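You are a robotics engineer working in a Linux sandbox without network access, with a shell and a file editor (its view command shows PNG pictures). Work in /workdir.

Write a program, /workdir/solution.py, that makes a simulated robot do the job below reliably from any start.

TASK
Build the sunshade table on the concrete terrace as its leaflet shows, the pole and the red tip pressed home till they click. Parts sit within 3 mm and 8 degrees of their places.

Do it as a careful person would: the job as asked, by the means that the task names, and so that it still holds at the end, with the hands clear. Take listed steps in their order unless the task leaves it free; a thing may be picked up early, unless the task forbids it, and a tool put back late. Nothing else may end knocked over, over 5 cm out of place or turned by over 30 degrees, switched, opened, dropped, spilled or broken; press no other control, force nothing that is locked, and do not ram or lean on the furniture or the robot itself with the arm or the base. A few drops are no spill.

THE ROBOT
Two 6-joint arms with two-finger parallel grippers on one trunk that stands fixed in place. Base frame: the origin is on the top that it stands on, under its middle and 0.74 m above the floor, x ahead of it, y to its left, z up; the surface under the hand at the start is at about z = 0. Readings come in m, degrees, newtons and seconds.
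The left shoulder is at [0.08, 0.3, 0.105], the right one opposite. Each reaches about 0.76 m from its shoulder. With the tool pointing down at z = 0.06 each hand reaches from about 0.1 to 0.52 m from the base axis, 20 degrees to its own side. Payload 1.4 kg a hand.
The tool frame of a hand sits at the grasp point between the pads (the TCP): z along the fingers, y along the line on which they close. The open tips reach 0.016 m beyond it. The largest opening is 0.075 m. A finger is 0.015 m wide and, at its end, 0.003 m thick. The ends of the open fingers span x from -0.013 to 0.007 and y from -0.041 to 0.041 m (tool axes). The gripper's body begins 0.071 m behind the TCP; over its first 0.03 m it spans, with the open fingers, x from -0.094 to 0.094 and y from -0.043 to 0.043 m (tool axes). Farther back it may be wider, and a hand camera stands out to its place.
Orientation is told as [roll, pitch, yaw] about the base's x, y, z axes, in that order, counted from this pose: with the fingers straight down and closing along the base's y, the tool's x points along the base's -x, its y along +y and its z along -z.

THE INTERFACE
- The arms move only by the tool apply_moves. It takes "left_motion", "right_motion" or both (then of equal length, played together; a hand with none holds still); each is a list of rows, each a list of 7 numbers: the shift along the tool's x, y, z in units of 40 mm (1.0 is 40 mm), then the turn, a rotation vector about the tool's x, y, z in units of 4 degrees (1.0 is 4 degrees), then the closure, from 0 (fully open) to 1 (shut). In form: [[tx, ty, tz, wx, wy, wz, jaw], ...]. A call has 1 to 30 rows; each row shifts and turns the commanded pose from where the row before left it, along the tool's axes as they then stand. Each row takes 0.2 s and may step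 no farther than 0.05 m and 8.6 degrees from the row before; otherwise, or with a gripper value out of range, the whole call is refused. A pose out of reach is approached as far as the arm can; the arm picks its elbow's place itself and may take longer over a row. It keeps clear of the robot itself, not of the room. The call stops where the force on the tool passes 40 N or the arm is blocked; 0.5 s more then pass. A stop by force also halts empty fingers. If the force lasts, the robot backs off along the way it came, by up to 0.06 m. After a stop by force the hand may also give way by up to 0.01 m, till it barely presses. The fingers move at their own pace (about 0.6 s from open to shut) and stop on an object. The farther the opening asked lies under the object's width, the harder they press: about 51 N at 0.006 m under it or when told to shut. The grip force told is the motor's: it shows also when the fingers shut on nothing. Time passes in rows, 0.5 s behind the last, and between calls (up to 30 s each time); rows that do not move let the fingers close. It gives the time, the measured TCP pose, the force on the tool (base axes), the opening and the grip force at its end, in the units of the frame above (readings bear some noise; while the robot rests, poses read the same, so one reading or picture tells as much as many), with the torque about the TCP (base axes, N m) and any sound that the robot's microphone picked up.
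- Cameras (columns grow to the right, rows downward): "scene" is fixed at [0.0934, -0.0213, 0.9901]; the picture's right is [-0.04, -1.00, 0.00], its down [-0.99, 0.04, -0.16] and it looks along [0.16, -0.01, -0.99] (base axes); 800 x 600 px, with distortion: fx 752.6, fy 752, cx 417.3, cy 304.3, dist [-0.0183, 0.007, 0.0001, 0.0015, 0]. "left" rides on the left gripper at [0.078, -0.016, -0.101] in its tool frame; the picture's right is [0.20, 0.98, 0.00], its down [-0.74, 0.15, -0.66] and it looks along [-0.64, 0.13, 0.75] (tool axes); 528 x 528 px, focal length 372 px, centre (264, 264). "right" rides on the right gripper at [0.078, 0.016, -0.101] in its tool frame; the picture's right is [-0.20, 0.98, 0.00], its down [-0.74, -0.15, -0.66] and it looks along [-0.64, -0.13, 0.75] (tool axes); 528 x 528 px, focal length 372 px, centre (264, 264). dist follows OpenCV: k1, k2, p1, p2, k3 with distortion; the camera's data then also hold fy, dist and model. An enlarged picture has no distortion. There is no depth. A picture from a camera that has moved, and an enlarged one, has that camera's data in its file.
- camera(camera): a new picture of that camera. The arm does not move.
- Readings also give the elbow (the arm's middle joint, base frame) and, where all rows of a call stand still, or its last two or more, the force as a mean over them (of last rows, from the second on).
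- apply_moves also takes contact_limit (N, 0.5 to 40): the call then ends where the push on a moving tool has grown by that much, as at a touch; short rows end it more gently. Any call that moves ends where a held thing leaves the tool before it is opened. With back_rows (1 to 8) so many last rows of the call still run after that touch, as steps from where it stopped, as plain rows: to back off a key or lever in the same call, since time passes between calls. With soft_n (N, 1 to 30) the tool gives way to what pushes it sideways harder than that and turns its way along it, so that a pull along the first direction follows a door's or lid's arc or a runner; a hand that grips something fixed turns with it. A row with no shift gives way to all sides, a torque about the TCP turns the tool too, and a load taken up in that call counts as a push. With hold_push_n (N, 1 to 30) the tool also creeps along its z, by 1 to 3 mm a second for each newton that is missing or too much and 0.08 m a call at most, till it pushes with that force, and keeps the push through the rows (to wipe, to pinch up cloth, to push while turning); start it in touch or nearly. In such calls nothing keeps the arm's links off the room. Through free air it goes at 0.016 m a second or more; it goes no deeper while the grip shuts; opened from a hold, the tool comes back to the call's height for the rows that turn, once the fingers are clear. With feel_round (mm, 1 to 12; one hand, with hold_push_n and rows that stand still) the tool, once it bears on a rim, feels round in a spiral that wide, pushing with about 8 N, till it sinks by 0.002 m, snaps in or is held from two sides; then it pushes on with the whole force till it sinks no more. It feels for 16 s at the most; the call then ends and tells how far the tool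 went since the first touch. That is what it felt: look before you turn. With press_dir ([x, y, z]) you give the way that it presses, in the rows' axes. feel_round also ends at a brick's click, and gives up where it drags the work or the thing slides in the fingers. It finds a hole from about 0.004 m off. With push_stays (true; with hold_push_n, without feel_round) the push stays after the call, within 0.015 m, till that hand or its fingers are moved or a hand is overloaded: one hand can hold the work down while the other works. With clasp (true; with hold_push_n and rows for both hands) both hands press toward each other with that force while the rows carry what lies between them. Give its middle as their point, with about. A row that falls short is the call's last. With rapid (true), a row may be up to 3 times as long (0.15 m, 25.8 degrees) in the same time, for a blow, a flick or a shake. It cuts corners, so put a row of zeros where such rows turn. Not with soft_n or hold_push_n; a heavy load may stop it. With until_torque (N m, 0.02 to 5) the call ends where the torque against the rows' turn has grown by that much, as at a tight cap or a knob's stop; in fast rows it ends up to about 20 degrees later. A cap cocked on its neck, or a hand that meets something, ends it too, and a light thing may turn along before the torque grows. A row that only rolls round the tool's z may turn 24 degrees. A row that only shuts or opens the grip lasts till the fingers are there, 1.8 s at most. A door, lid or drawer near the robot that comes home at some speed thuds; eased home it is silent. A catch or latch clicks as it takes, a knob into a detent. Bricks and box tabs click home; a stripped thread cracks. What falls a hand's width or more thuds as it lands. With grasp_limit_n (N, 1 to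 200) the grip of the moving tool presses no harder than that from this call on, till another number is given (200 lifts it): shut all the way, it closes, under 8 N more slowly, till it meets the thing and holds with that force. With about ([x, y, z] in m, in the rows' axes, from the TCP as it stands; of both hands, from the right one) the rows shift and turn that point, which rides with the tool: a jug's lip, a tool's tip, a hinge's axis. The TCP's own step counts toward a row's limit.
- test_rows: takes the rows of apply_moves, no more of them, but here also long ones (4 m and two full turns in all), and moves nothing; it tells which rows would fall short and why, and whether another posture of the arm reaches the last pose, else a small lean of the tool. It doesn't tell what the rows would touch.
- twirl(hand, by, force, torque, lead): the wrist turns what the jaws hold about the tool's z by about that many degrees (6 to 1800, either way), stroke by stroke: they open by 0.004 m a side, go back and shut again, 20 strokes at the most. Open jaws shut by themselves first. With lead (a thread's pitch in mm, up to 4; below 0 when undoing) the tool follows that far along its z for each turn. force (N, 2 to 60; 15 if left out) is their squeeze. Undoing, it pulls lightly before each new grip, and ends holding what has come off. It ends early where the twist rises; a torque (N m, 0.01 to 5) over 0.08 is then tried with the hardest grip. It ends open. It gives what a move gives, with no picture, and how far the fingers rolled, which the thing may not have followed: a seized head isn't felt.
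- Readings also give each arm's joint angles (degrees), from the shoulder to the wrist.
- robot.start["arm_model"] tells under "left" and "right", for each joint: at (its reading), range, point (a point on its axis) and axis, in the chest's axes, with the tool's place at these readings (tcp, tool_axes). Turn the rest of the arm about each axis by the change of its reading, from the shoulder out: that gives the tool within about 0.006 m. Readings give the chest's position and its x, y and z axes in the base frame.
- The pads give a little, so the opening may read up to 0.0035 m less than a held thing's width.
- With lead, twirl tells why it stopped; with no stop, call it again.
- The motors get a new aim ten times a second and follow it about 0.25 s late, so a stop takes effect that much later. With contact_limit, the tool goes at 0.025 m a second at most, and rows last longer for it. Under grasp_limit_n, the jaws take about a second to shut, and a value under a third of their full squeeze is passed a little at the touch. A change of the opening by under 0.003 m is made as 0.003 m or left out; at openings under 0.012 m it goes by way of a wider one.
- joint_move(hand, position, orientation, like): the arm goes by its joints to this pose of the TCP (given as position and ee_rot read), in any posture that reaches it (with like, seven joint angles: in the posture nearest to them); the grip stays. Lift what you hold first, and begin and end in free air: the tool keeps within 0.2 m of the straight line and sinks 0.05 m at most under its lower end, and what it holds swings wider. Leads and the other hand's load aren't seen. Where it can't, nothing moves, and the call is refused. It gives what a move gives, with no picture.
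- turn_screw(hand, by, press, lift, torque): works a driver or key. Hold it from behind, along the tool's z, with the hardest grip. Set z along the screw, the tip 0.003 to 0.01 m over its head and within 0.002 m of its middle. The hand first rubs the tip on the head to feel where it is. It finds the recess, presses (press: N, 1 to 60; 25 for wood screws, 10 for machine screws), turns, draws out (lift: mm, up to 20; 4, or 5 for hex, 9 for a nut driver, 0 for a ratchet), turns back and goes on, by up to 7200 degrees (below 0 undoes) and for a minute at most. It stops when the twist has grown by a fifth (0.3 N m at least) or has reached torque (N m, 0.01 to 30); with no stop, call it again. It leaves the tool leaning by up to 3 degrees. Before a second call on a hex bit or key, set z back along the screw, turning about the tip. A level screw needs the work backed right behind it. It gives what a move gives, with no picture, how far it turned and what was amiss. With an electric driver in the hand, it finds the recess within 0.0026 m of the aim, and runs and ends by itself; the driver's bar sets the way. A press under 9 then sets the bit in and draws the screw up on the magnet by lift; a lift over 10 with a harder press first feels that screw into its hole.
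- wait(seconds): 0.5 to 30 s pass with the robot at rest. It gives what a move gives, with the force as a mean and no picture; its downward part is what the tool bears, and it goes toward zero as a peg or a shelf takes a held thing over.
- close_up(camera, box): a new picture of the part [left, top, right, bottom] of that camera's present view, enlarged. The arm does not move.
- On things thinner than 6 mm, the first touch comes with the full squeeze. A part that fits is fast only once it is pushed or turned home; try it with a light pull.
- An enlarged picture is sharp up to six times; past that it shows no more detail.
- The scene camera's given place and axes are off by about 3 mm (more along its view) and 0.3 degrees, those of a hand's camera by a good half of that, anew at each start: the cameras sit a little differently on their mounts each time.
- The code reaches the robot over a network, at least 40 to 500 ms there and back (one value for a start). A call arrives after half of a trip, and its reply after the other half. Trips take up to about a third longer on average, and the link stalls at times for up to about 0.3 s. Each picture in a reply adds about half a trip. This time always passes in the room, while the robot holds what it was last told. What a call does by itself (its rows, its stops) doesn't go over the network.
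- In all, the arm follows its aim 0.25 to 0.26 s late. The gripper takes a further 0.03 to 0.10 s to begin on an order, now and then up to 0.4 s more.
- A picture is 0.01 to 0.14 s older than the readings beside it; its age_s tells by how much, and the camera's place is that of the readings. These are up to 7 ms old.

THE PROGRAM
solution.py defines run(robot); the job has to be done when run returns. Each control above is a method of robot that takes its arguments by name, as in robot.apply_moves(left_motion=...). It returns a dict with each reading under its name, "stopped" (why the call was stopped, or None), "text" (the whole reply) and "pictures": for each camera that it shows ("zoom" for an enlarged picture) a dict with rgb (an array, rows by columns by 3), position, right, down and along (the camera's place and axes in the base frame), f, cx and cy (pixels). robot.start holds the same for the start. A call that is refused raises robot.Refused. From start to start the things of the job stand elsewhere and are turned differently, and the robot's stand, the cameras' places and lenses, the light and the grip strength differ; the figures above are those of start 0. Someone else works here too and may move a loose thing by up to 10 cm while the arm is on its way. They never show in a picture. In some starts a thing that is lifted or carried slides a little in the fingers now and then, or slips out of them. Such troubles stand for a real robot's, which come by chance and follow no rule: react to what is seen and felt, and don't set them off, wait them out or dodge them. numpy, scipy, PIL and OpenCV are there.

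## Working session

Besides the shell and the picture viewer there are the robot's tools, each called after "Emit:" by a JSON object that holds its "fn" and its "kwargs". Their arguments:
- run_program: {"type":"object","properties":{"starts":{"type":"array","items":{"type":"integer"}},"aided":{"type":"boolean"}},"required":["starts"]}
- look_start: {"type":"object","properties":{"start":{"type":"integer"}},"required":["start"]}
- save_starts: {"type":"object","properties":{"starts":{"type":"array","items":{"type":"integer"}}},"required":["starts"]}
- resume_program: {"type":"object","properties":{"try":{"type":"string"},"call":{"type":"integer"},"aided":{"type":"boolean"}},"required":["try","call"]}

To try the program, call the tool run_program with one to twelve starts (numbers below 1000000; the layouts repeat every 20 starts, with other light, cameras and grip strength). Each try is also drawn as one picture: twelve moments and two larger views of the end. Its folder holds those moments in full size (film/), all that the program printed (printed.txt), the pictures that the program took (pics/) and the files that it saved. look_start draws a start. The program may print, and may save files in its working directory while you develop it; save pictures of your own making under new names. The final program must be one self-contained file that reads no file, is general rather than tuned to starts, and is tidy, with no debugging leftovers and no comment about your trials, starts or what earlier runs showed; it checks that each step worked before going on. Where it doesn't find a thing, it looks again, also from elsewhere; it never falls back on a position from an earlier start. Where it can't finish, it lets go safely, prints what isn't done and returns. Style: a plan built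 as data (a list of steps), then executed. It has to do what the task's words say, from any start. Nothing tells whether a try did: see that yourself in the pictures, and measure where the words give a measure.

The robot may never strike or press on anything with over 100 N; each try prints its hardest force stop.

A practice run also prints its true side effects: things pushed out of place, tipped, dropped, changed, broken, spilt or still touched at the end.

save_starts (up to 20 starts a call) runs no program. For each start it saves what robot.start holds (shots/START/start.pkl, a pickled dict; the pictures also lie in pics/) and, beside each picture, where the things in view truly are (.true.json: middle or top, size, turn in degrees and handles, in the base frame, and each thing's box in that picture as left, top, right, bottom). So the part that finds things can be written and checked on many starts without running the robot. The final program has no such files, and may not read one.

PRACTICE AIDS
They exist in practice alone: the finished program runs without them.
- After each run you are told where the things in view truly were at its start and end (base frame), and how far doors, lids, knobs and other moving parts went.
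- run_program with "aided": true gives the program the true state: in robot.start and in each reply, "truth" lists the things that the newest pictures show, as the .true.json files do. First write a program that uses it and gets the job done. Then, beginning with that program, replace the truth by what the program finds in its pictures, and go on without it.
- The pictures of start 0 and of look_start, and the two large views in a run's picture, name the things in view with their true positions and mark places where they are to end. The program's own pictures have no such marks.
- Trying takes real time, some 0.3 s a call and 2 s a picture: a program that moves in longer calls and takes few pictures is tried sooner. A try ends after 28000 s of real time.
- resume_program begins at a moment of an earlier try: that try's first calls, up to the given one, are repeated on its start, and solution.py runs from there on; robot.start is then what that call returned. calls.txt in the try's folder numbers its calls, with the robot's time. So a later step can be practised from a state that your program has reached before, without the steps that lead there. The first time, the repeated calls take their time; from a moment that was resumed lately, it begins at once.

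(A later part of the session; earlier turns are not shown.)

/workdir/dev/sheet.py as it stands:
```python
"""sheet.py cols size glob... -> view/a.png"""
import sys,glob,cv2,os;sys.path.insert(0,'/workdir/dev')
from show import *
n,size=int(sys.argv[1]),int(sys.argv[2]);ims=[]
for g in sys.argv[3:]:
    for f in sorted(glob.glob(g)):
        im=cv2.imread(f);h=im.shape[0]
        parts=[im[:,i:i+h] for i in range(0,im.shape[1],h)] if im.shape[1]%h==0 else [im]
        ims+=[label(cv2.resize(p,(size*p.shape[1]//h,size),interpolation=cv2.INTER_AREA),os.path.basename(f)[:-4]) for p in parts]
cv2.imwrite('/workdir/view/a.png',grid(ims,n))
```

Emit:
{"fn": "run_program", "kwargs": {"starts": [58,59,72,73,74,75,76,77,78,79,80,81]}}

```text
start 58: the program ran to its end; ended at 1451 s after 821 calls; force stops 0; side effects: none; picture: runs/031_start58/film.png
truly, at the start (base frame, m): toy stool middle [0.228, -0.204, 0.025], turned 116.0 degrees; toy stool middle [0.198, -0.101, 0.013], turned -93.0 degrees; short paper sleeve middle [0.325, 0.041, 0.021], turned 178.0 degrees; round table top middle [0.38, 0.07, 0.015], turned -90.0 degrees; long paper sleeve middle [0.258, 0.206, 0.031], turned 97.0 degrees; large canopy middle [0.38, -0.247, 0.027], turned -90.0 degrees; small canopy middle [0.221, -0.339, 0.02], turned 155.0 degrees; bamboo pole middle [0.385, 0.162, 0.084], turned 90.0 degrees; sunshade tip middle [0.335, 0.128, 0.013], turned -155.0 degrees; concrete terrace middle [0.33, -0.08, 0.015], turned -90.0 degrees; sunshade work board middle [0.34, -0.08, 0.012], turned -90.0 degrees; sunshade table leaflet middle [0.592, -0.049, 0.133], turned -87.0 degrees; water chute middle [0.438, -0.667, 0.048], turned -90.0 degrees; wooden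 parts holder middle [0.41, -0.675, 0.044], turned -90.0 degrees; beaded lane line middle [0.375, -0.675, 0.023], turned -90.0 degrees; slide tower middle [0.275, -0.68, 0.041], turned -90.0 degrees
truly, at the end (base frame, m): toy stool middle [0.331, -0.032, 0.029], turned 167.0 degrees; toy stool middle [0.33, -0.128, 0.029], turned 103.0 degrees; short paper sleeve middle [0.33, -0.08, 0.039], turned 180.0 degrees; round table top middle [0.331, -0.08, 0.058], turned -110.0 degrees; large canopy middle [0.332, -0.081, 0.109], turned -50.0 degrees; small canopy middle [0.33, -0.081, 0.132], turned -90.0 degrees; sunshade tip middle [0.33, -0.08, 0.158], turned -160.0 degrees; tower staircase middle [0.275, -0.6, 0.035], turned -90.0 degrees; slide tower middle [0.275, -0.68, 0.041], turned -90.0 degrees; beaded lane line middle [0.375, -0.675, 0.023], turned -90.0 degrees; wooden parts holder middle [0.41, -0.675, 0.044], turned -90.0 degrees; water chute middle [0.438, -0.667, 0.048], turned -90.0 degrees; striped lifebuoy middle [0.225, -0.745, 0.007], turned -90.0 degrees; concrete terrace middle [0.33, -0.08, 0.015], turned -90.0 degrees; sunshade work board middle [0.34, -0.08, 0.012], turned -90.0 degrees
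The sunshade table is built.

start 59: the program ran to its end; ended at 1583 s after 939 calls; force stops 0; side effects: none; picture: runs/031_start59/film.png
truly, at the start (base frame, m): toy stool middle [0.193, -0.211, 0.013], turned -67.0 degrees; toy stool middle [0.187, -0.346, 0.013], turned 101.0 degrees; short paper sleeve middle [0.44, 0.15, 0.021], turned 160.0 degrees; round table top middle [0.38, 0.07, 0.015], turned -90.0 degrees; long paper sleeve middle [0.207, 0.229, 0.025], turned 179.0 degrees; large canopy middle [0.38, -0.247, 0.027], turned -90.0 degrees; small canopy middle [0.319, -0.375, 0.02], turned 82.0 degrees; bamboo pole middle [0.385, 0.162, 0.084], turned 90.0 degrees; sunshade tip middle [0.209, 0.025, 0.007], turned 74.0 degrees; concrete terrace middle [0.33, -0.08, 0.015], turned -90.0 degrees; sunshade work board middle [0.34, -0.08, 0.012], turned -90.0 degrees; sunshade table leaflet middle [0.597, 0.031, 0.133], turned -94.0 degrees; wooden parts holder middle [0.41, -0.675, 0.044], turned -90.0 degrees; beaded lane line middle [0.375, -0.675, 0.023], turned -90.0 degrees
truly, at the end (base frame, m): toy stool middle [0.33, -0.128, 0.029], turned 49.0 degrees; round table top middle [0.33, -0.08, 0.058], turned -119.0 degrees; large canopy middle [0.331, -0.082, 0.109], turned -50.0 degrees; small canopy middle [0.329, -0.08, 0.132], turned 154.0 degrees; sunshade tip middle [0.33, -0.081, 0.158], turned -67.0 degrees
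stool into the right well: the right arm was stopped: stopped in row 23 (right hand): the held thing left the tool; the commanded pose is now the measured one
small canopy onto the pole: the right arm was stopped: stopped in row 8 (right hand): the held thing left the tool; the commanded pose is now the measured one
The sunshade table is built.

start 72: the program ran to its end; ended at 1348 s after 882 calls; force stops 0; side effects: none; picture: runs/031_start72/film.png
truly, at the start (base frame, m): toy stool middle [0.287, -0.267, 0.025], turned -113.0 degrees; toy stool middle [0.23, 0.061, 0.025], turned 121.0 degrees; short paper sleeve middle [0.421, 0.24, 0.007], turned 179.0 degrees; round table top middle [0.38, 0.07, 0.015], turned -90.0 degrees; long paper sleeve middle [0.335, 0.215, 0.031], turned -47.0 degrees; large canopy middle [0.417, -0.287, 0.027], turned 171.0 degrees; small canopy middle [0.286, -0.375, 0.02], turned -23.0 degrees; bamboo pole middle [0.385, 0.162, 0.084], turned 90.0 degrees; sunshade tip middle [0.25, 0.141, 0.013], turned 146.0 degrees; concrete terrace middle [0.33, -0.08, 0.015], turned -90.0 degrees; sunshade work board middle [0.34, -0.08, 0.012], turned -90.0 degrees; sunshade table leaflet middle [0.606, -0.062, 0.133], turned -91.0 degrees; water chute middle [0.438, -0.667, 0.048], turned -90.0 degrees; wooden parts holder middle [0.41, -0.675, 0.044], turned -90.0 degrees; beaded lane line middle [0.375, -0.675, 0.023], turned -90.0 degrees; slide tower middle [0.275, -0.68, 0.041], turned -90.0 degrees
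truly, at the end (base frame, m): toy stool middle [0.33, -0.032, 0.029], turned -73.0 degrees; large canopy middle [0.329, -0.08, 0.109], turned -170.0 degrees; small canopy middle [0.331, -0.079, 0.132], turned 70.0 degrees; sunshade tip middle [0.33, -0.08, 0.158], turned -70.0 degrees; tower staircase middle [0.275, -0.6, 0.035], turned -90.0 degrees; slide tower middle [0.275, -0.68, 0.041], turned -90.0 degrees; beaded lane line middle [0.375, -0.675, 0.023], turned -90.0 degrees; water chute middle [0.438, -0.667, 0.048], turned -90.0 degrees; wooden parts holder middle [0.41, -0.675, 0.044], turned -90.0 degrees
small canopy onto the pole: the right arm was stopped: stopped in row 15 (right hand): the held thing left the tool; the commanded pose is now the measured one
red tip onto the pole: the red tip has not found its way in
red tip onto the pole: the right arm was stopped: stopped in row 15 (right hand): the held thing left the tool; the commanded pose is now the measured one
The sunshade table is built.

start 73: the program ran to its end; ended at 1213 s after 717 calls; force stops 0; side effects: none; picture: runs/031_start73/film.png
truly, at the start (base frame, m): toy stool middle [0.315, 0.025, 0.025], turned -2.0 degrees; toy stool middle [0.234, -0.032, 0.025], turned -88.0 degrees; short paper sleeve middle [0.45, 0.146, 0.021], turned -100.0 degrees; round table top middle [0.38, 0.07, 0.015], turned -90.0 degrees; long paper sleeve middle [0.253, 0.201, 0.031], turned -31.0 degrees; large canopy middle [0.414, -0.232, 0.027], turned -1.0 degrees; small canopy middle [0.347, -0.366, 0.02], turned -78.0 degrees; bamboo pole middle [0.385, 0.162, 0.084], turned 90.0 degrees; sunshade tip middle [0.367, 0.254, 0.007], turned 79.0 degrees; sunshade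 table leaflet middle [0.595, -0.166, 0.133], turned -91.0 degrees; concrete terrace middle [0.33, -0.08, 0.015], turned -90.0 degrees; sunshade work board middle [0.34, -0.08, 0.012], turned -90.0 degrees; water chute middle [0.438, -0.667, 0.048], turned -90.0 degrees; wooden parts holder middle [0.41, -0.675, 0.044], turned -90.0 degrees; beaded lane line middle [0.375, -0.675, 0.023], turned -90.0 degrees
truly, at the end (base frame, m): toy stool middle [0.33, -0.128, 0.029], turned 28.0 degrees; toy stool middle [0.33, -0.032, 0.029], turned -87.0 degrees; large canopy middle [0.331, -0.079, 0.109], turned 30.0 degrees; small canopy middle [0.331, -0.08, 0.132], turned -10.0 degrees; sunshade tip middle [0.33, -0.08, 0.158], turned 57.0 degrees
The sunshade table is built.

start 74: the program ran to its end; ended at 1486 s after 786 calls; force stops 0; side effects: none; picture: runs/031_start74/film.png
truly, at the start (base frame, m): toy stool middle [0.223, -0.081, 0.025], turned 119.0 degrees; toy stool middle [0.206, -0.191, 0.019], turned -17.0 degrees; short paper sleeve middle [0.227, 0.052, 0.021], turned 45.0 degrees; round table top middle [0.38, 0.07, 0.015], turned -90.0 degrees; large canopy middle [0.381, -0.277, 0.027], turned -132.0 degrees; small canopy middle [0.236, -0.356, 0.02], turned -169.0 degrees; bamboo pole middle [0.385, 0.162, 0.084], turned 90.0 degrees; sunshade tip middle [0.316, 0.115, 0.013], turned 67.0 degrees; concrete terrace middle [0.33, -0.08, 0.015], turned -90.0 degrees; sunshade work board middle [0.34, -0.08, 0.012], turned -90.0 degrees; sunshade table leaflet middle [0.606, -0.099, 0.133], turned -89.0 degrees; tower staircase middle [0.275, -0.6, 0.035], turned -90.0 degrees; water chute middle [0.438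, -0.667, 0.048], turned -90.0 degrees; wooden parts holder middle [0.41, -0.675, 0.044], turned -90.0 degrees; beaded lane line middle [0.375, -0.675, 0.023], turned -90.0 degrees
truly, at the end (base frame, m): toy stool middle [0.33, -0.033, 0.029], turned 111.0 degrees; toy stool middle [0.33, -0.129, 0.029], turned -77.0 degrees; short paper sleeve middle [0.329, -0.08, 0.039], turned 18.0 degrees; round table top middle [0.33, -0.081, 0.058], turned -100.0 degrees; large canopy middle [0.33, -0.083, 0.109], turned -90.0 degrees; small canopy middle [0.33, -0.081, 0.132], turned -50.0 degrees; sunshade tip middle [0.33, -0.081, 0.158], turned -179.0 degrees; tower staircase middle [0.275, -0.6, 0.035], turned -90.0 degrees; slide tower middle [0.275, -0.68, 0.041], turned -90.0 degrees; beaded lane line middle [0.375, -0.675, 0.023], turned -90.0 degrees; wooden parts holder middle [0.41, -0.675, 0.044], turned -90.0 degrees; water chute middle [0.438, -0.667, 0.048], turned -90.0 degrees; striped lifebuoy middle [0.225, -0.745, 0.007], turned -90.0 degrees; concrete terrace middle [0.33, -0.081, 0.015], turned -90.0 degrees; sunshade work board middle [0.34, -0.08, 0.012], turned -90.0 degrees
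The sunshade table is built.

start 75: the program ran to its end; ended at 1244 s after 862 calls; force stops 0; side effects: none; picture: runs/031_start75/film.png
truly, at the start (base frame, m): toy stool middle [0.226, -0.08, 0.025], turned 117.0 degrees; toy stool middle [0.192, 0.019, 0.013], turned 66.0 degrees; short paper sleeve middle [0.432, 0.265, 0.021], turned 28.0 degrees; round table top middle [0.38, 0.12, 0.015], turned -90.0 degrees; long paper sleeve middle [0.26, 0.264, 0.031], turned -29.0 degrees; large canopy middle [0.38, -0.197, 0.027], turned -90.0 degrees; small canopy middle [0.239, -0.322, 0.019], turned -82.0 degrees; bamboo pole middle [0.385, 0.212, 0.084], turned 90.0 degrees; sunshade tip middle [0.221, 0.162, 0.013], turned -57.0 degrees; concrete terrace middle [0.33, -0.03, 0.015], turned -90.0 degrees; tower staircase middle [0.275, -0.55, 0.035], turned -90.0 degrees; sunshade work board middle [0.34, -0.03, 0.012], turned -90.0 degrees; water chute middle [0.438, -0.617, 0.048], turned -90.0 degrees; sunshade table leaflet middle [0.61, 0.039, 0.133], turned -92.0 degrees; wooden parts holder middle [0.41, -0.625, 0.044], turned -90.0 degrees; beaded lane line middle [0.375, -0.625, 0.023], turned -90.0 degrees
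truly, at the end (base frame, m): toy stool middle [0.33, 0.017, 0.029], turned 158.0 degrees; toy stool middle [0.33, -0.078, 0.029], turned -151.0 degrees; round table top middle [0.33, -0.031, 0.058], turned -72.0 degrees; large canopy middle [0.332, -0.032, 0.109], turned -50.0 degrees; small canopy middle [0.332, -0.03, 0.132], turned 31.0 degrees; sunshade tip middle [0.33, -0.031, 0.158], turned 158.0 degrees; tower staircase middle [0.275, -0.55, 0.035], turned -90.0 degrees; slide tower middle [0.275, -0.63, 0.041], turned -90.0 degrees; water chute middle [0.438, -0.617, 0.048], turned -90.0 degrees; beaded lane line middle [0.375, -0.625, 0.023], turned -90.0 degrees; wooden parts holder middle [0.41, -0.625, 0.044], turned -90.0 degrees
The sunshade table is built.

start 76: the program ran to its end; ended at 1223 s after 777 calls; force stops 0; side effects: none; picture: runs/031_start76/film.png
truly, at the start (base frame, m): toy stool middle [0.232, -0.072, 0.025], turned -118.0 degrees; toy stool middle [0.265, -0.17, 0.025], turned -90.0 degrees; short paper sleeve middle [0.264, 0.205, 0.021], turned -32.0 degrees; round table top middle [0.38, 0.17, 0.015], turned -90.0 degrees; long paper sleeve middle [0.311, 0.242, 0.031], turned -108.0 degrees; large canopy middle [0.389, -0.167, 0.027], turned 76.0 degrees; small canopy middle [0.237, -0.277, 0.018], turned 27.0 degrees; bamboo pole middle [0.385, 0.262, 0.084], turned 90.0 degrees; sunshade tip middle [0.362, 0.341, 0.007], turned 115.0 degrees; tower staircase middle [0.275, -0.5, 0.035], turned -90.0 degrees; water chute middle [0.438, -0.567, 0.048], turned -90.0 degrees; wooden parts holder middle [0.41, -0.575, 0.044], turned -90.0 degrees; sunshade table leaflet middle [0.593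, -0.083, 0.133], turned -88.0 degrees; beaded lane line middle [0.375, -0.575, 0.023], turned -90.0 degrees; sunshade work board middle [0.34, 0.02, 0.012], turned -90.0 degrees; concrete terrace middle [0.33, 0.02, 0.015], turned -90.0 degrees
truly, at the end (base frame, m): toy stool middle [0.33, 0.068, 0.029], turned -99.0 degrees; toy stool middle [0.33, -0.028, 0.029], turned -80.0 degrees; short paper sleeve middle [0.33, 0.019, 0.039], turned -54.0 degrees; round table top middle [0.33, 0.019, 0.058], turned -118.0 degrees; large canopy middle [0.33, 0.021, 0.109], turned 110.0 degrees; small canopy middle [0.329, 0.02, 0.132], turned 150.0 degrees; sunshade tip middle [0.33, 0.02, 0.158], turned -82.0 degrees; tower staircase middle [0.275, -0.5, 0.035], turned -90.0 degrees; slide tower middle [0.275, -0.58, 0.041], turned -90.0 degrees; beaded lane line middle [0.375, -0.575, 0.023], turned -90.0 degrees; striped lifebuoy middle [0.225, -0.645, 0.007], turned -90.0 degrees; wooden parts holder middle [0.41, -0.575, 0.044], turned -90.0 degrees; water chute middle [0.438, -0.567, 0.048], turned -90.0 degrees
The sunshade table is built.

start 77: the program ran to its end; ended at 1322 s after 856 calls; force stops 0; side effects: none; picture: runs/031_start77/film.png
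truly, at the start (base frame, m): toy stool middle [0.133, 0.013, 0.013], turned -92.0 degrees; toy stool middle [0.18, -0.09, 0.025], turned 86.0 degrees; short paper sleeve middle [0.185, 0.09, 0.021], turned 74.0 degrees; round table top middle [0.33, 0.12, 0.015], turned -90.0 degrees; long paper sleeve middle [0.185, 0.16, 0.031], turned 149.0 degrees; large canopy middle [0.33, -0.197, 0.027], turned -90.0 degrees; small canopy middle [0.157, -0.244, 0.018], turned -2.0 degrees; bamboo pole middle [0.335, 0.212, 0.084], turned 90.0 degrees; sunshade tip middle [0.159, 0.24, 0.008], turned -162.0 degrees; concrete terrace middle [0.28, -0.03, 0.015], turned -90.0 degrees; sunshade work board middle [0.29, -0.03, 0.012], turned -90.0 degrees; sunshade table leaflet middle [0.541, 0.003, 0.133], turned -89.0 degrees; tower staircase middle [0.225, -0.55, 0.035], turned -90.0 degrees; water chute middle [0.388, -0.617, 0.048], turned -90.0 degrees; wooden parts holder middle [0.36, -0.625, 0.044], turned -90.0 degrees; beaded lane line middle [0.325, -0.625, 0.023], turned -90.0 degrees
truly, at the end (base frame, m): toy stool middle [0.28, -0.079, 0.029], turned -23.0 degrees; short paper sleeve middle [0.28, -0.031, 0.039], turned 55.0 degrees; round table top middle [0.28, -0.031, 0.058], turned -110.0 degrees; long paper sleeve middle [0.28, -0.031, 0.087], turned 96.0 degrees; large canopy middle [0.281, -0.032, 0.109], turned -51.0 degrees; small canopy middle [0.281, -0.03, 0.132], turned 70.0 degrees; sunshade tip middle [0.28, -0.031, 0.158], turned 73.0 degrees; tower staircase middle [0.225, -0.55, 0.035], turned -90.0 degrees; water chute middle [0.388, -0.617, 0.048], turned -90.0 degrees; beaded lane line middle [0.325, -0.625, 0.023], turned -90.0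 degrees; wooden parts holder middle [0.36, -0.625, 0.044], turned -90.0 degrees
The sunshade table is built.

start 78: the program ran to its end; ended at 1617 s after 1010 calls; force stops 0; side effects: none; picture: runs/031_start78/film.png
truly, at the start (base frame, m): toy stool middle [0.228, -0.204, 0.025], turned 116.0 degrees; toy stool middle [0.198, -0.101, 0.013], turned -93.0 degrees; short paper sleeve middle [0.325, 0.041, 0.021], turned 178.0 degrees; round table top middle [0.38, 0.07, 0.015], turned -90.0 degrees; long paper sleeve middle [0.258, 0.206, 0.031], turned 97.0 degrees; large canopy middle [0.38, -0.247, 0.027], turned -90.0 degrees; small canopy middle [0.221, -0.339, 0.02], turned 155.0 degrees; bamboo pole middle [0.385, 0.162, 0.084], turned 90.0 degrees; sunshade tip middle [0.335, 0.128, 0.013], turned -155.0 degrees; concrete terrace middle [0.33, -0.08, 0.015], turned -90.0 degrees; sunshade work board middle [0.34, -0.08, 0.012], turned -90.0 degrees; sunshade table leaflet middle [0.592, -0.049, 0.133], turned -87.0 degrees; tower staircase middle [0.275, -0.6, 0.035], turned -90.0 degrees; water chute middle [0.438, -0.667, 0.048], turned -90.0 degrees; wooden parts holder middle [0.41, -0.675, 0.044], turned -90.0 degrees; beaded lane line middle [0.375, -0.675, 0.023], turned -90.0 degrees
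truly, at the end (base frame, m): toy stool middle [0.329, -0.033, 0.029], turned 74.0 degrees; toy stool middle [0.326, -0.128, 0.029], turned 47.0 degrees; short paper sleeve middle [0.328, -0.081, 0.039], turned 138.0 degrees; round table top middle [0.328, -0.081, 0.058], turned -102.0 degrees; large canopy middle [0.329, -0.082, 0.109], turned -51.0 degrees; small canopy middle [0.328, -0.081, 0.132], turned -91.0 degrees; sunshade tip middle [0.328, -0.081, 0.158], turned -160.0 degrees; tower staircase middle [0.275, -0.6, 0.035], turned -90.0 degrees; slide tower middle [0.275, -0.68, 0.041], turned -90.0 degrees; beaded lane line middle [0.375, -0.675, 0.023], turned -90.0 degrees; wooden parts holder middle [0.41, -0.675, 0.044], turned -90.0 degrees; water chute middle [0.438, -0.667, 0.048], turned -90.0 degrees; striped lifebuoy middle [0.225, -0.745, 0.007], turned -90.0 degrees; concrete terrace middle [0.328, -0.081, 0.015], turned -92.0 degrees; sunshade work board middle [0.34, -0.08, 0.012], turned -90.0 degrees
stool into the right well: the stool has not found its way in
stool into the right well: the stool has not found its way in
The sunshade table is built.

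start 79: the program ran to its end; ended at 1689 s after 858 calls; force stops 0; side effects: none; picture: runs/031_start79/film.png
truly, at the start (base frame, m): toy stool middle [0.193, -0.211, 0.013], turned -67.0 degrees; toy stool middle [0.187, -0.346, 0.013], turned 101.0 degrees; short paper sleeve middle [0.44, 0.15, 0.021], turned 160.0 degrees; round table top middle [0.38, 0.07, 0.015], turned -90.0 degrees; long paper sleeve middle [0.207, 0.229, 0.025], turned 179.0 degrees; large canopy middle [0.38, -0.247, 0.027], turned -90.0 degrees; small canopy middle [0.319, -0.375, 0.02], turned 82.0 degrees; bamboo pole middle [0.385, 0.162, 0.084], turned 90.0 degrees; sunshade tip middle [0.209, 0.025, 0.007], turned 74.0 degrees; concrete terrace middle [0.33, -0.08, 0.015], turned -90.0 degrees; sunshade work board middle [0.34, -0.08, 0.012], turned -90.0 degrees; sunshade table leaflet middle [0.597, 0.031, 0.133], turned -94.0 degrees; wooden parts holder middle [0.41, -0.675, 0.044], turned -90.0 degrees; beaded lane line middle [0.375, -0.675, 0.023], turned -90.0 degrees
truly, at the end (base frame, m): toy stool middle [0.33, -0.127, 0.029], turned -179.0 degrees; short paper sleeve middle [0.33, -0.079, 0.039], turned 119.0 degrees; round table top middle [0.33, -0.08, 0.058], turned -119.0 degrees; large canopy middle [0.332, -0.081, 0.109], turned -49.0 degrees; small canopy middle [0.329, -0.079, 0.132], turned 150.0 degrees; bamboo pole middle [0.33, -0.08, 0.084], turned 13.0 degrees; sunshade tip middle [0.33, -0.079, 0.158], turned -76.0 degrees
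The sunshade table is built.

start 80: the program ran to its end; ended at 1099 s after 784 calls; force stops 0; side effects: none; picture: runs/031_start80/film.png
truly, at the start (base frame, m): toy stool middle [0.247, -0.026, 0.025], turned -84.0 degrees; toy stool middle [0.327, -0.31, 0.013], turned -153.0 degrees; short paper sleeve middle [0.241, 0.05, 0.021], turned 106.0 degrees; round table top middle [0.38, 0.17, 0.015], turned -90.0 degrees; long paper sleeve middle [0.256, 0.115, 0.031], turned 121.0 degrees; large canopy middle [0.38, -0.147, 0.027], turned -90.0 degrees; small canopy middle [0.241, -0.289, 0.018], turned 42.0 degrees; bamboo pole middle [0.385, 0.262, 0.084], turned 90.0 degrees; sunshade tip middle [0.241, 0.262, 0.013], turned 106.0 degrees; wooden parts holder middle [0.41, -0.575, 0.044], turned -90.0 degrees; beaded lane line middle [0.375, -0.575, 0.023], turned -90.0 degrees; sunshade work board middle [0.34, 0.02, 0.012], turned -90.0 degrees; concrete terrace middle [0.33, 0.02, 0.015], turned -90.0 degrees; sunshade table leaflet middle [0.586, 0.017, 0.133], turned -92.0 degrees; striped lifebuoy middle [0.225, -0.645, 0.007], turned -90.0 degrees
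truly, at the end (base frame, m): toy stool middle [0.33, 0.068, 0.029], turned -64.0 degrees; toy stool middle [0.33, -0.028, 0.029], turned 21.0 degrees; short paper sleeve middle [0.329, 0.02, 0.039], turned 100.0 degrees; long paper sleeve middle [0.33, 0.02, 0.087], turned 116.0 degrees; large canopy middle [0.33, 0.018, 0.109], turned -90.0 degrees; small canopy middle [0.329, 0.021, 0.132], turned 151.0 degrees; sunshade tip middle [0.33, 0.02, 0.158], turned 60.0 degrees; tower staircase middle [0.275, -0.5, 0.035], turned -90.0 degrees; slide tower middle [0.275, -0.58, 0.041], turned -90.0 degrees; beaded lane line middle [0.375, -0.575, 0.023], turned -90.0 degrees; water chute middle [0.438, -0.567, 0.048], turned -90.0 degrees; wooden parts holder middle [0.41, -0.575, 0.044], turned -90.0 degrees
long sleeve onto the pole: the right arm was stopped: out of reach
The sunshade table is built.

start 81: the program ran to its end; ended at 1303 s after 775 calls; force stops 0; side effects: none; picture: runs/031_start81/film.png
truly, at the start (base frame, m): toy stool middle [0.234, 0.091, 0.025], turned 58.0 degrees; toy stool middle [0.19, -0.069, 0.013], turned 83.0 degrees; short paper sleeve middle [0.249, 0.015, 0.021], turned 46.0 degrees; round table top middle [0.38, 0.12, 0.015], turned -90.0 degrees; long paper sleeve middle [0.255, 0.137, 0.031], turned -4.0 degrees; large canopy middle [0.38, -0.197, 0.027], turned -90.0 degrees; small canopy middle [0.378, -0.329, 0.02], turned -156.0 degrees; bamboo pole middle [0.385, 0.212, 0.084], turned 90.0 degrees; sunshade tip middle [0.241, 0.229, 0.013], turned -140.0 degrees; sunshade table leaflet middle [0.601, -0.122, 0.133], turned -93.0 degrees; concrete terrace middle [0.33, -0.03, 0.015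], turned -90.0 degrees; tower staircase middle [0.275, -0.55, 0.035], turned -90.0 degrees; sunshade work board middle [0.34, -0.03, 0.012], turned -90.0 degrees; water chute middle [0.438, -0.617, 0.048], turned -90.0 degrees; wooden parts holder middle [0.41, -0.625, 0.044], turned -90.0 degrees; beaded lane line middle [0.375, -0.625, 0.023], turned -90.0 degrees
truly, at the end (base frame, m): toy stool middle [0.33, 0.018, 0.029], turned 149.0 degrees; round table top middle [0.33, -0.031, 0.058], turned -100.0 degrees; large canopy middle [0.332, -0.031, 0.109], turned -50.0 degrees; small canopy middle [0.331, -0.031, 0.132], turned -88.0 degrees; sunshade tip middle [0.33, -0.03, 0.158], turned 138.0 degrees; tower staircase middle [0.275, -0.55, 0.035], turned -90.0 degrees; slide tower middle [0.275, -0.63, 0.041], turned -90.0 degrees; beaded lane line middle [0.375, -0.625, 0.023], turned -90.0 degrees; striped lifebuoy middle [0.225, -0.695, 0.007], turned -90.0 degrees; wooden parts holder middle [0.41, -0.625, 0.044], turned -90.0 degrees; water chute middle [0.438, -0.617, 0.048], turned -90.0 degrees; concrete terrace middle [0.33, -0.03, 0.015], turned -90.0 degrees
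The sunshade table is built.
```

```bash
cd /workdir; for d in runs/031_*; do echo $d $(grep -A200 '===== table top' $d/log.txt | grep -m1 gripped | cut -d']' -f2) $(grep -A200 '===== table top' $d/log.txt | grep -m1 'entered' | cut -d']' -f2); done; echo; grep -n -B14 -A3 TROUBLE runs/031_start78/log.txt | cut -c1-220
```

```text
runs/031_start58 gripped left width 54.9 of 55.6 left -0.3 entered, left -1.6
runs/031_start59 gripped left width 51.3 of 55.6 left -0.2 entered, left 0.1
runs/031_start72 gripped left width 55.0 of 55.6 left -0.0 entered, left -0.1
runs/031_start73 gripped left width 55.0 of 55.6 left -0.3 entered, left -0.3
runs/031_start74 gripped left width 54.8 of 55.6 left -0.0 entered, left -0.7
runs/031_start75 gripped right width 51.0 of 55.6 left 0.1 entered, left 0.6
runs/031_start76 gripped left width 50.9 of 55.6 left -0.2 entered, left -0.0
runs/031_start77 gripped left width 54.8 of 55.6 left -0.5 entered, left -0.6
runs/031_start78 gripped left width 55.1 of 55.6 left -0.2 entered, left -0.1
runs/031_start79 gripped left width 51.0 of 55.6 left -0.3 entered, left -0.8
runs/031_start80 gripped left width 51.0 of 55.6 left -0.1 entered, left 0.4
runs/031_start81 gripped left width 55.0 of 55.6 left -0.6 entered, left 0.2

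66-[144 82s] plan stool right 5.9
67-[147 82s]   relook [-1.2  0.7 -0.1]
68-[147 82s]   support stool 0.93 0.86 120
69-[152 82s]   gripped right width 27.0 of 28.0 left 0.7
70-[162 83s]   support stool 0.88 0.48 64
71-[162 83s]   in hand [-0.2  0.5  0.4] [0.5 0.2 0.5] width 27.0
72-[167 84s]   support stool 0.95 0.80 65
73-[167 84s]   in hand [-0.1 -0.   0.3] [-0.7 -0.1 -0.7] width 27.0
74-[171 86s]   outcomes [(4, array([1.1, 0.6])), (4, array([1.1, 0.7]))]
75-[171 87s]   line up [-0.  -0.4 11.4] tilt [1.1 0.6] drift [-0.9 -0.2  0.1] ways [177.7  59.3] [[94, 98], [87, 98]]
76-[190 87s]   wriggled from 4.0 to [2.4 1.6 4.7]
77-[190 87s]   entered, left -4.7
78-[192 87s]   support stool 0.94 0.69 34
79-[192 87s]   measured [ 2.  -1.6  1.7] tilt [-0.2  0.1] turn -0.1
80:[192 87s] TROUBLE the stool has not found its way in
81-[206 87s] ===== stool into the right well
82-[211 88s] terrace [-2.2 -1.1  0. ] -1.4 deg 0.99 462
83-[216 89s]   support stool 0.97 0.82 67
84-[216 89s]   in hand [ 0.4  0.1 -0.7] [0.2 0.1 0.3] width 27.0
85-[220 91s]   outcomes [(4, array([-0.6, -0.9]))]
86-[220 91s]   line up [ 1.5  1.1 13.1] tilt [-0.6 -0.9] drift [-0.3 -0.9 -0.3] ways [178.7  66.1] [[95, 98], [77, 100]]
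87-[268 91s]   entered, left 0.8
88-[270 91s]   support stool 0.81 0.64 45
89-[270 92s]   measured [ 2.3 -1.2  7.7] tilt [-1.8 -0.3] turn -0.1
90:[270 92s] TROUBLE the stool has not found its way in
91-[284 92s] ===== stool into the right well
92-[288 98s]   support stool 0.95 0.66 70
93-[288 98s]   in hand [ 0.4  0.  -0.3] [0.  0.2 0. ] width 27.0
```

```bash
cd /workdir && for s in 59 72 80; do echo == $s; grep -B12 -A1 TROUBLE runs/031_start$s/log.txt | grep -v support | cut -c1-200; done
```

```text
== 59
[170 111s]   measured [ 0.1  0.3 -1.4] tilt [-0.2  0.1] turn -0.0
[170 111s] ===== stool into the right well
[176 113s] terrace [ 0. -0.  0.] 0.0 deg 0.98 464
[176 114s] plan stool None inf
[176 116s]   via [ 256.8 -318.2   17.8] [0.2 1.  0.1] right 10.5, onward 6.4
[180 117s]   relook [-0.1 -0.5  0.2]
[185 117s]   gripped right width 26.9 of 28.0 left 0.4
[190 117s]   in hand [-0.6 -1.2 -0.8] [-0.  -0.   0.1] width 26.9
[191 120s] TEXT ['stopped in row 23 (right hand): the held thing left the tool; the commanded pose is now the measured one'] stopped in row 23 (right hand): the held thing left the tool; the commanded
[191 120s] TROUBLE the right arm was stopped: stopped in row 23 (right hand): the held thing left the tool; the commanded pose is now the measured one
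[194 120s] ===== stool into the right well
--
[656 199s]   measured [-0.3  0.  -0.4] tilt [0.4 0.4] turn -0.9
[656 199s] ===== small canopy onto the pole
[662 202s]   review large canopy [ 0.4 -0.9  1.8] turn 0.2
[665 202s] terrace [-0. -0.  0.] 0.0 deg 1.00 224
[665 203s] plan small canopy right 0.9
[669 204s]   relook [ 0.5 -1.   1.1]
[674 205s]   gripped right width 16.7 of 17.9 left -0.3
[679 205s]   in hand [-0.8 -1.   0.3] [ 0.1 -0.1  0.2] width 16.7
[680 206s] TEXT ['stopped in row 8 (right hand): the held thing left the tool; the commanded pose is now the measured one'] stopped in row 8 (right hand): the held thing left the tool; the commanded p
[680 206s] TROUBLE the right arm was stopped: stopped in row 8 (right hand): the held thing left the tool; the commanded pose is now the measured one
[683 206s] ===== small canopy onto the pole
== 72
[534 142s]   measured [-0.3  0.5  0.4] tilt [-1.  -0.3] turn -0.7
[534 142s] ===== small canopy onto the pole
[537 145s]   review large canopy [-0.4  0.1  1.3] turn 0.1
[539 145s] terrace [0. 0. 0.] 0.0 deg 0.99 148
[539 146s] plan small canopy right 1.2
[542 147s]   relook [ 2.1 -2.6  0.6]
[555 147s]   gripped right width 17.2 of 17.9 left 0.8
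[560 147s]   in hand [-0.5  0.4  0.5] [-0.   0.  -0.2] width 17.2
[561 148s] TEXT ['stopped in row 15 (right hand): the held thing left the tool; the commanded pose is now the measured one'] stopped in row 15 (right hand): the held thing left the tool; the commanded
[561 148s] TROUBLE the right arm was stopped: stopped in row 15 (right hand): the held thing left the tool; the commanded pose is now the measured one
[564 148s] ===== small canopy onto the pole
--
[685 188s]   gripped right width 13.0 of 14.0 left -1.2
[689 188s]   in hand [ 0.9  0.2 -0.9] [-0.1 -0.   0.1] width 13.0
[692 188s]   in hand [ 0.   0.1 -0.3] [ 0.1 -0.  -0.1] width 13.0
[694 190s]   outcomes [(4, array([-0.1,  0.3]))]
[694 191s]   line up [-0.8  1.  12.5] tilt [-0.1  0.3] drift [-1.7  1.1 -0.1] ways [-179.4  117.7] [[83, 79], [97, 76]]
[716 191s]   wriggled from 5.7 to [-2.8 -1.2 -6.1]
[743 191s]   entered, left 5.9
[745 191s]   measured [-0.5  1.2 10. ] tilt [ 0.5 -0.8] turn -0.2
[745 191s] TROUBLE the red tip has not found its way in
[751 191s] ===== red tip onto the pole
[753 191s] TEXT ['heard: thud', 'stopped in row 15 (right hand): the held thing left the tool; the commanded pose is now the measured one'] stopped in row 15 (right hand): the held thing left the tool
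[753 191s] TROUBLE the right arm was stopped: stopped in row 15 (right hand): the held thing left the tool; the commanded pose is now the measured one
[756 191s] ===== red tip onto the pole
== 80
[463 125s]   measured [ 0.5  0.2 94.5] tilt [ 0.3 -0.3] turn -0.1
[476 125s]   lowered, left -0.1 drop 22 lever 139
[484 129s]   measured [-0.2 -0.3 -0.1] tilt [ 0.1 -0. ] turn -0.0
[484 129s] ===== long sleeve onto the pole
[488 130s] terrace [-0.  -0.1  0. ] 0.0 deg 1.00 375
[488 132s] plan long pink sleeve right 3.2
[492 133s]   propped 0.69 for 0.11 tilt 25.4 level -0
[492 133s]   relook [-2.9 -9.5 -0.5]
[493 133s] TEXT ['right hand out of reach, approached as far as the arm can: row 4 (row 4: joint 6 at its end (1 is at the shoulder); short by 0.004 m and 3.0 degrees)'] None
[493 133s] TROUBLE the right arm was stopped: out of reach
[495 133s] ===== long sleeve onto the pole
```

```bash
cd /workdir && sed -n '/===== long sleeve/,/===== large/p' runs/031_start80/log.txt | cut -c1-200; ls runs/031_start80/snap | sed -n '/^04[89]/p;/^05[01]/p'; python3 dev/sheet.py 4 420 runs/031_start80/snap/049* runs/031_start80/snap/050* runs/031_start72/snap/069* runs/031_start72/snap/074*
```

```text
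[484 129s] ===== long sleeve onto the pole
[488 130s] terrace [-0.  -0.1  0. ] 0.0 deg 1.00 375
[488 132s] plan long pink sleeve right 3.2
[492 133s]   propped 0.69 for 0.11 tilt 25.4 level -0
[492 133s]   relook [-2.9 -9.5 -0.5]
[492 133s]   support long pink sleeve 0.69 0.98 91
[493 133s] TEXT ['right hand out of reach, approached as far as the arm can: row 4 (row 4: joint 6 at its end (1 is at the shoulder); short by 0.004 m and 3.0 degrees)'] None
[493 133s] TROUBLE the right arm was stopped: out of reach
[495 133s] ===== long sleeve onto the pole
[499 134s] terrace [-0. -0.  0.] -0.0 deg 1.00 374
[499 134s] gone long pink sleeve 0.17 0.49 86
[500 135s]   support long pink sleeve 1.00 0.83 70
[500 135s]   at long pink sleeve [-73.8  94.9  31. ] tilt 0.1 
[500 138s] plan long pink sleeve left 2.3
[504 138s]   relook [ 0.2 -1.2 -0.4]
[504 138s]   support long pink sleeve 0.95 0.90 117
[509 138s]   gripped left width 14.8 of 16.0 left 0.5
[516 138s]   support long pink sleeve 0.99 0.70 96
[516 138s]   in hand [-0.2  0.3 -0. ] [-0.3  0.3  0.2] width 14.8
[520 139s]   support long pink sleeve 1.00 0.71 94
[520 139s]   in hand [-0.1  0.1  0.1] [ 0.1  0.2 -0. ] width 14.8
[523 140s]   outcomes [(4, array([0.1, 0.3])), (4, array([0.2, 0.3]))]
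[523 140s]   line up [ 0.   1.  11.5] tilt [0.1 0.3] drift [-0.3  0.6 -0.3] ways [ 135.6 -158.7] [[100, 79], [99, 85]]
[531 140s]   entered, left 0.1
[532 141s]   support long pink sleeve 0.99 0.84 63
[532 141s]   measured [ 0.4 -0.3 88.1] tilt [0.4 0.2] turn -0.4
[549 141s]   lowered, left 0.5 drop 0 lever 86
[563 147s]   support long pink sleeve 0.98 0.85 124
[563 147s]   measured [-0.2  0.   0.7] tilt [-0.   0.3] turn -0.0
[563 147s] ===== large canopy onto the pole
0484_measure_round_table_top.jpg
0492_before_long_pink_sleeve.jpg
0500_find_long_pink_sleeve.jpg
0504_before_long_pink_sleeve.jpg
0516_held_long_pink_sleeve.jpg
```

View /workdir/view/a.png

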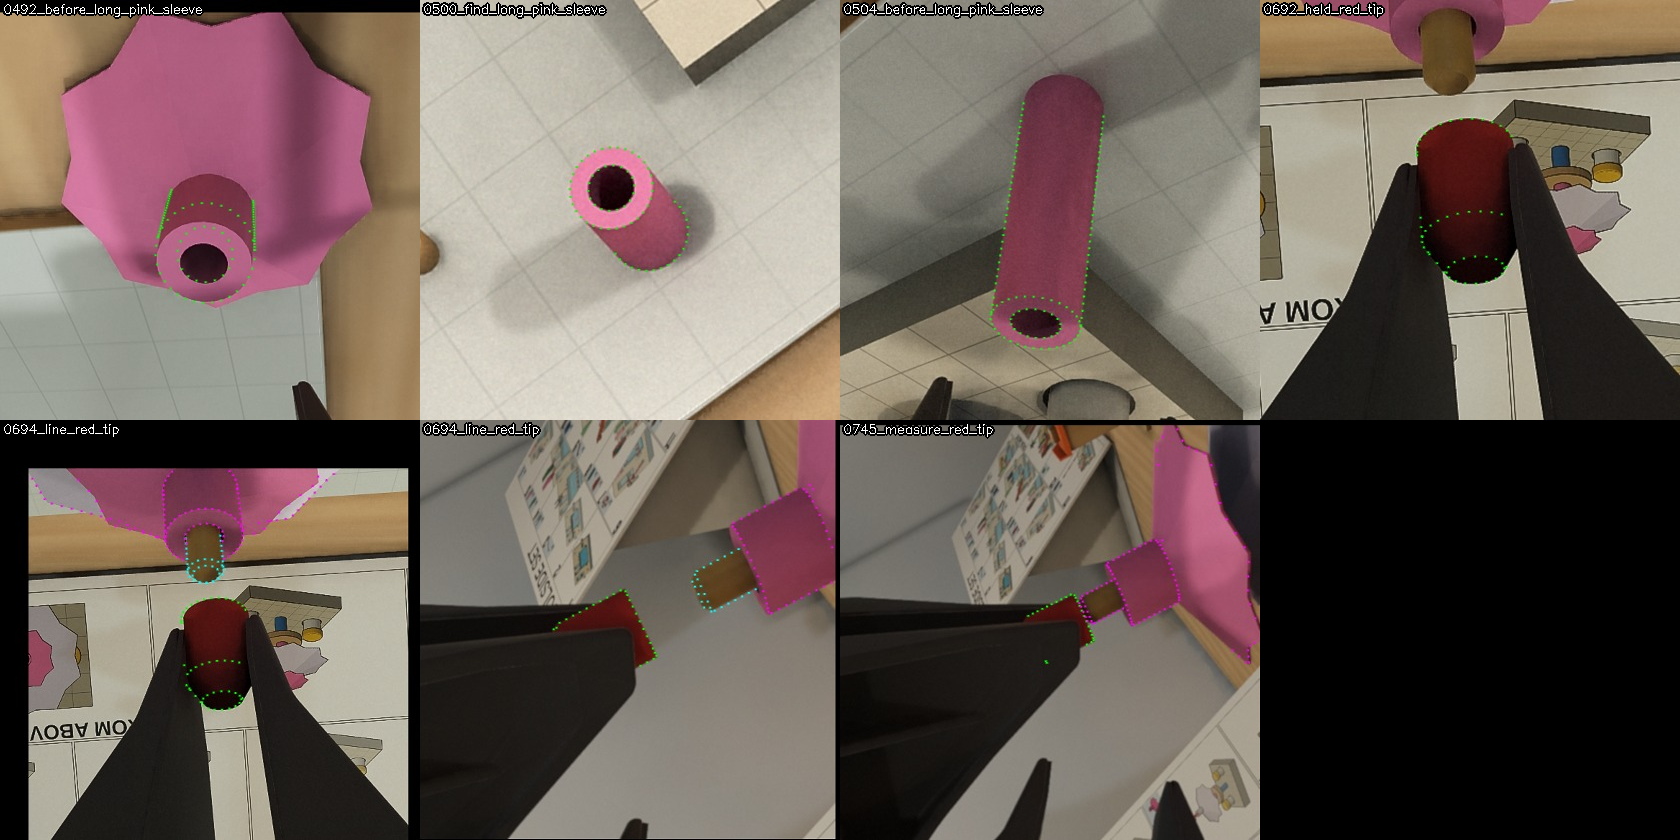

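```bash
cd /workdir && grep -n -B6 -E 'at long|at small|gone|MISSING' runs/031_start80/log.txt | cut -c1-160 | head -90; ls runs/031_start80/snap | grep -E 'find_(long|small)'; python3 dev/sheet.py 4 420 runs/031_start80/snap/*find_long* runs/031_start80/snap/*find_small*; grep -h -B3 'at long' runs/02[2-6]*/log.txt runs/031*/log.txt | grep 'support long' | awk '{print $(NF-2)}' | sort -n | head -20 | tr '\n' ' '
```

```text
24-[64 36s] ===== stool into the left well
25-[66 36s] terrace [0. 0. 0.] -0.0 deg 1.00 490
26-[67 38s]   support large canopy 0.95 0.99 224
27-[67 38s]   at large canopy [  50.1 -165.    26.5] tilt 0.1 
28-[68 40s]   propped 0.81 for 0.72 tilt 5.5 level -5
29-[68 40s]   support small canopy 0.99 1.00 95
30:[68 40s]   MISSING small canopy
--
41-[74 52s]   propped 0.67 for 0.33 tilt 14.7 level -0
42-[74 52s]   support long pink sleeve 0.67 1.00 61
43-[75 54s]   propped 0.42 for 0.22 tilt 95.0 level 6
44-[75 54s]   support long pink sleeve 0.22 0.70 130
45-[76 56s]   propped 0.31 for 0.20 tilt 102.0 level -0
46-[76 56s]   support long pink sleeve 0.20 1.00 96
47:[76 56s]   at long pink sleeve [ -89.4 -307.9   25.6] tilt 14.7 
48-[77 59s]   support red tip 0.75 0.73 56
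49-[77 59s]   at red tip [-89.4 242.4  13. ] tilt 88.7 
50-[78 65s]   support bamboo pole 0.81 0.95 202
51-[78 65s]   at bamboo pole [ 54.8 241.8  83.4] tilt 0.8 
52-[80 66s] terrace [-0. -0.  0.] -0.0 deg 1.00 490
53-[81 68s]   support small canopy 0.99 1.00 110
54:[81 68s]   at small canopy [ -90.  -308.3   20.6] tilt 6.5 
--
159-[492 133s]   relook [-2.9 -9.5 -0.5]
160-[492 133s]   support long pink sleeve 0.69 0.98 91
161-[493 133s] TEXT ['right hand out of reach, approached as far as the arm can: row 4 (row 4: joint 6 at its end (1 is at the shoulder); short by 0.004 m and 3
162-[493 133s] TROUBLE the right arm was stopped: out of reach
163-[495 133s] ===== long sleeve onto the pole
164-[499 134s] terrace [-0. -0.  0.] -0.0 deg 1.00 374
165:[499 134s] gone long pink sleeve 0.17 0.49 86
166-[500 135s]   support long pink sleeve 1.00 0.83 70
167:[500 135s]   at long pink sleeve [-73.8  94.9  31. ] tilt 0.1 
0068_find_small_canopy.jpg
0073_find_long_pink_sleeve.jpg
0074_find_long_pink_sleeve.jpg
0075_find_long_pink_sleeve.jpg
0076_find_long_pink_sleeve.jpg
0081_find_small_canopy.jpg
0500_find_long_pink_sleeve.jpg
0.20 0.22 0.87 0.97 0.98 0.98 0.99 0.99 0.99 0.99 0.99 1.00 1.00 1.00 1.00 1.00 1.00 1.00 1.00 1.00 
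```

View /workdir/view/a.png

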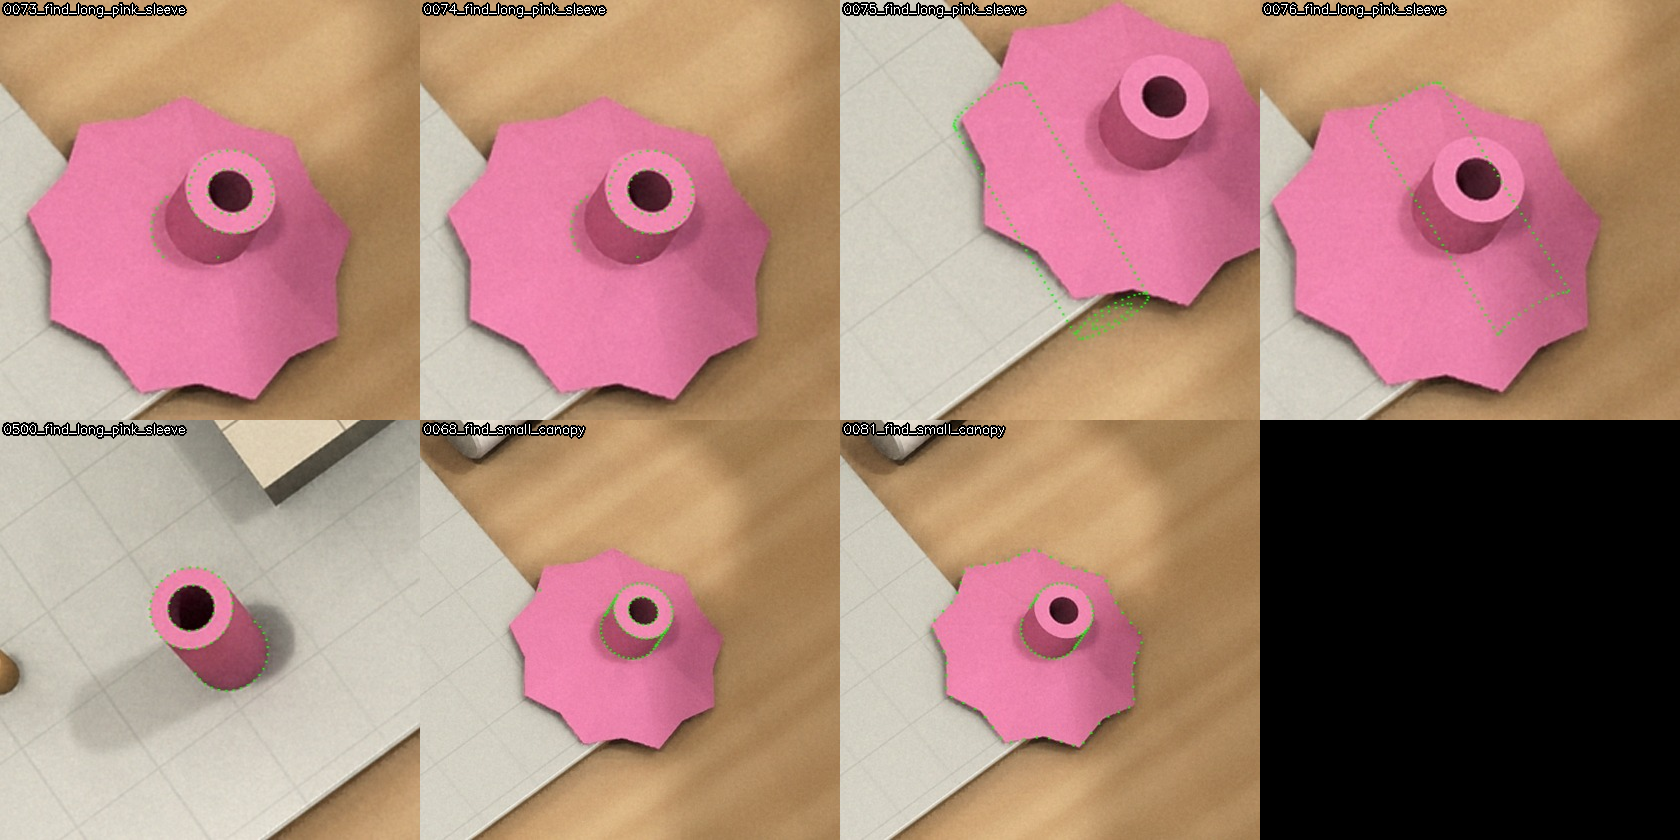

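```bash
cd /workdir && grep -h -A1 propped runs/02[2-8]*/log.txt runs/031*/log.txt | grep -v '^--' | paste - - | awk '{ if ($4>=0.62 && $4>=$6+0.08) print }' | sed 's/\[[0-9]* [0-9]*s\]//g' | sort -k2 -n | cut -c1-120 | head -60
```

```text
   propped 0.62 for 0.23 tilt 96.2	   support bamboo pole 0.23 0.00 2
   propped 0.62 for 0.39 tilt 98.8	   support bamboo pole 0.39 0.95 184
   propped 0.62 for 0.50 tilt 63.4	   support bamboo pole 0.50 0.96 174
   propped 0.63 for 0.00 tilt 96.2	   support bamboo pole 0.00 0.00 2
   propped 0.63 for 0.42 tilt 55.0	   support bamboo pole 0.42 0.95 192
   propped 0.65 for 0.33 tilt 14.6 level -0	   support long pink sleeve 0.65 1.00 62
   propped 0.67 for 0.00 tilt 31.0	   relook [-4.8 -4.4  0.8]
   propped 0.67 for 0.33 tilt 14.7 level -0	   support long pink sleeve 0.67 1.00 61
   propped 0.69 for 0.04 tilt 84.2	   support bamboo pole 0.69 1.00 51
   propped 0.69 for 0.11 tilt 25.4 level -0	   relook [-2.9 -9.5 -0.5]
   propped 0.69 for 0.44 tilt 56.9	   support bamboo pole 0.69 0.97 161
   propped 0.71 for 0.00 tilt 84.3	   support bamboo pole 0.71 1.00 54
   propped 0.72 for 0.56 tilt 90.0	   support bamboo pole 0.72 1.00 227
   propped 0.73 for 0.15 tilt 82.6	   support bamboo pole 0.73 0.97 230
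   propped 0.75 for 0.04 tilt 84.9	   support bamboo pole 0.75 1.00 38
   propped 0.76 for 0.62 tilt 3.0	   relook [9.2 9.6 0.1]
   propped 0.77 for 0.65 tilt 110.9 level -0	   support red tip 0.77 0.95 55
   propped 0.78 for 0.03 tilt 95.6	   support bamboo pole 0.78 1.00 40
   propped 0.78 for 0.37 tilt 91.6	   support bamboo pole 0.78 0.00 79
   propped 0.78 for 0.67 tilt 88.1	   support bamboo pole 0.78 1.00 229
   propped 0.79 for 0.00 tilt 84.9	   support bamboo pole 0.79 1.00 40
   propped 0.80 for 0.62 tilt 86.7 level 6	   relook [  4.6 -11.4   0.3]
   propped 0.80 for 0.68 tilt 90.6	   support red tip 0.80 0.78 92
   propped 0.80 for 0.70 tilt 85.7	   support red tip 0.80 0.61 57
   propped 0.81 for 0.60 tilt 105.1	   support red tip 0.81 0.97 77
   propped 0.81 for 0.72 tilt 5.5 level -5	   support small canopy 0.99 1.00 95
   propped 0.82 for 0.70 tilt 86.1	   relook [-2.   3.2 -1.8]
   propped 0.83 for 0.00 tilt 84.4	   support bamboo pole 0.83 1.00 49
   propped 0.83 for 0.65 tilt 103.5	   support red tip 0.83 0.97 77
   propped 0.84 for 0.62 tilt 7.7 level 1	   relook [-2.9 -1.6  3.5]
   propped 0.85 for 0.61 tilt 103.9	   support red tip 0.85 0.98 77
   propped 0.87 for 0.63 tilt 86.9	   support bamboo pole 0.87 0.84 152
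   propped 0.90 for 0.11 tilt 86.5	   support bamboo pole 0.90 0.92 46
   propped 0.93 for 0.23 tilt 0.9	   relook [-13.5  -3.    0.5]
   propped 0.94 for 0.28 tilt 90.9	   support bamboo pole 0.94 0.02 46
   propped 0.99 for 0.37 tilt 19.2	   support round table top 0.99 0.98 96
   propped 1.00 for 0.27 tilt 92.5	   support bamboo pole 1.00 0.00 63
   propped 1.00 for 0.48 tilt 19.2	   support round table top 1.00 0.96 101
   propped 1.00 for 0.61 tilt 17.7	   support round table top 1.00 0.94 68
```

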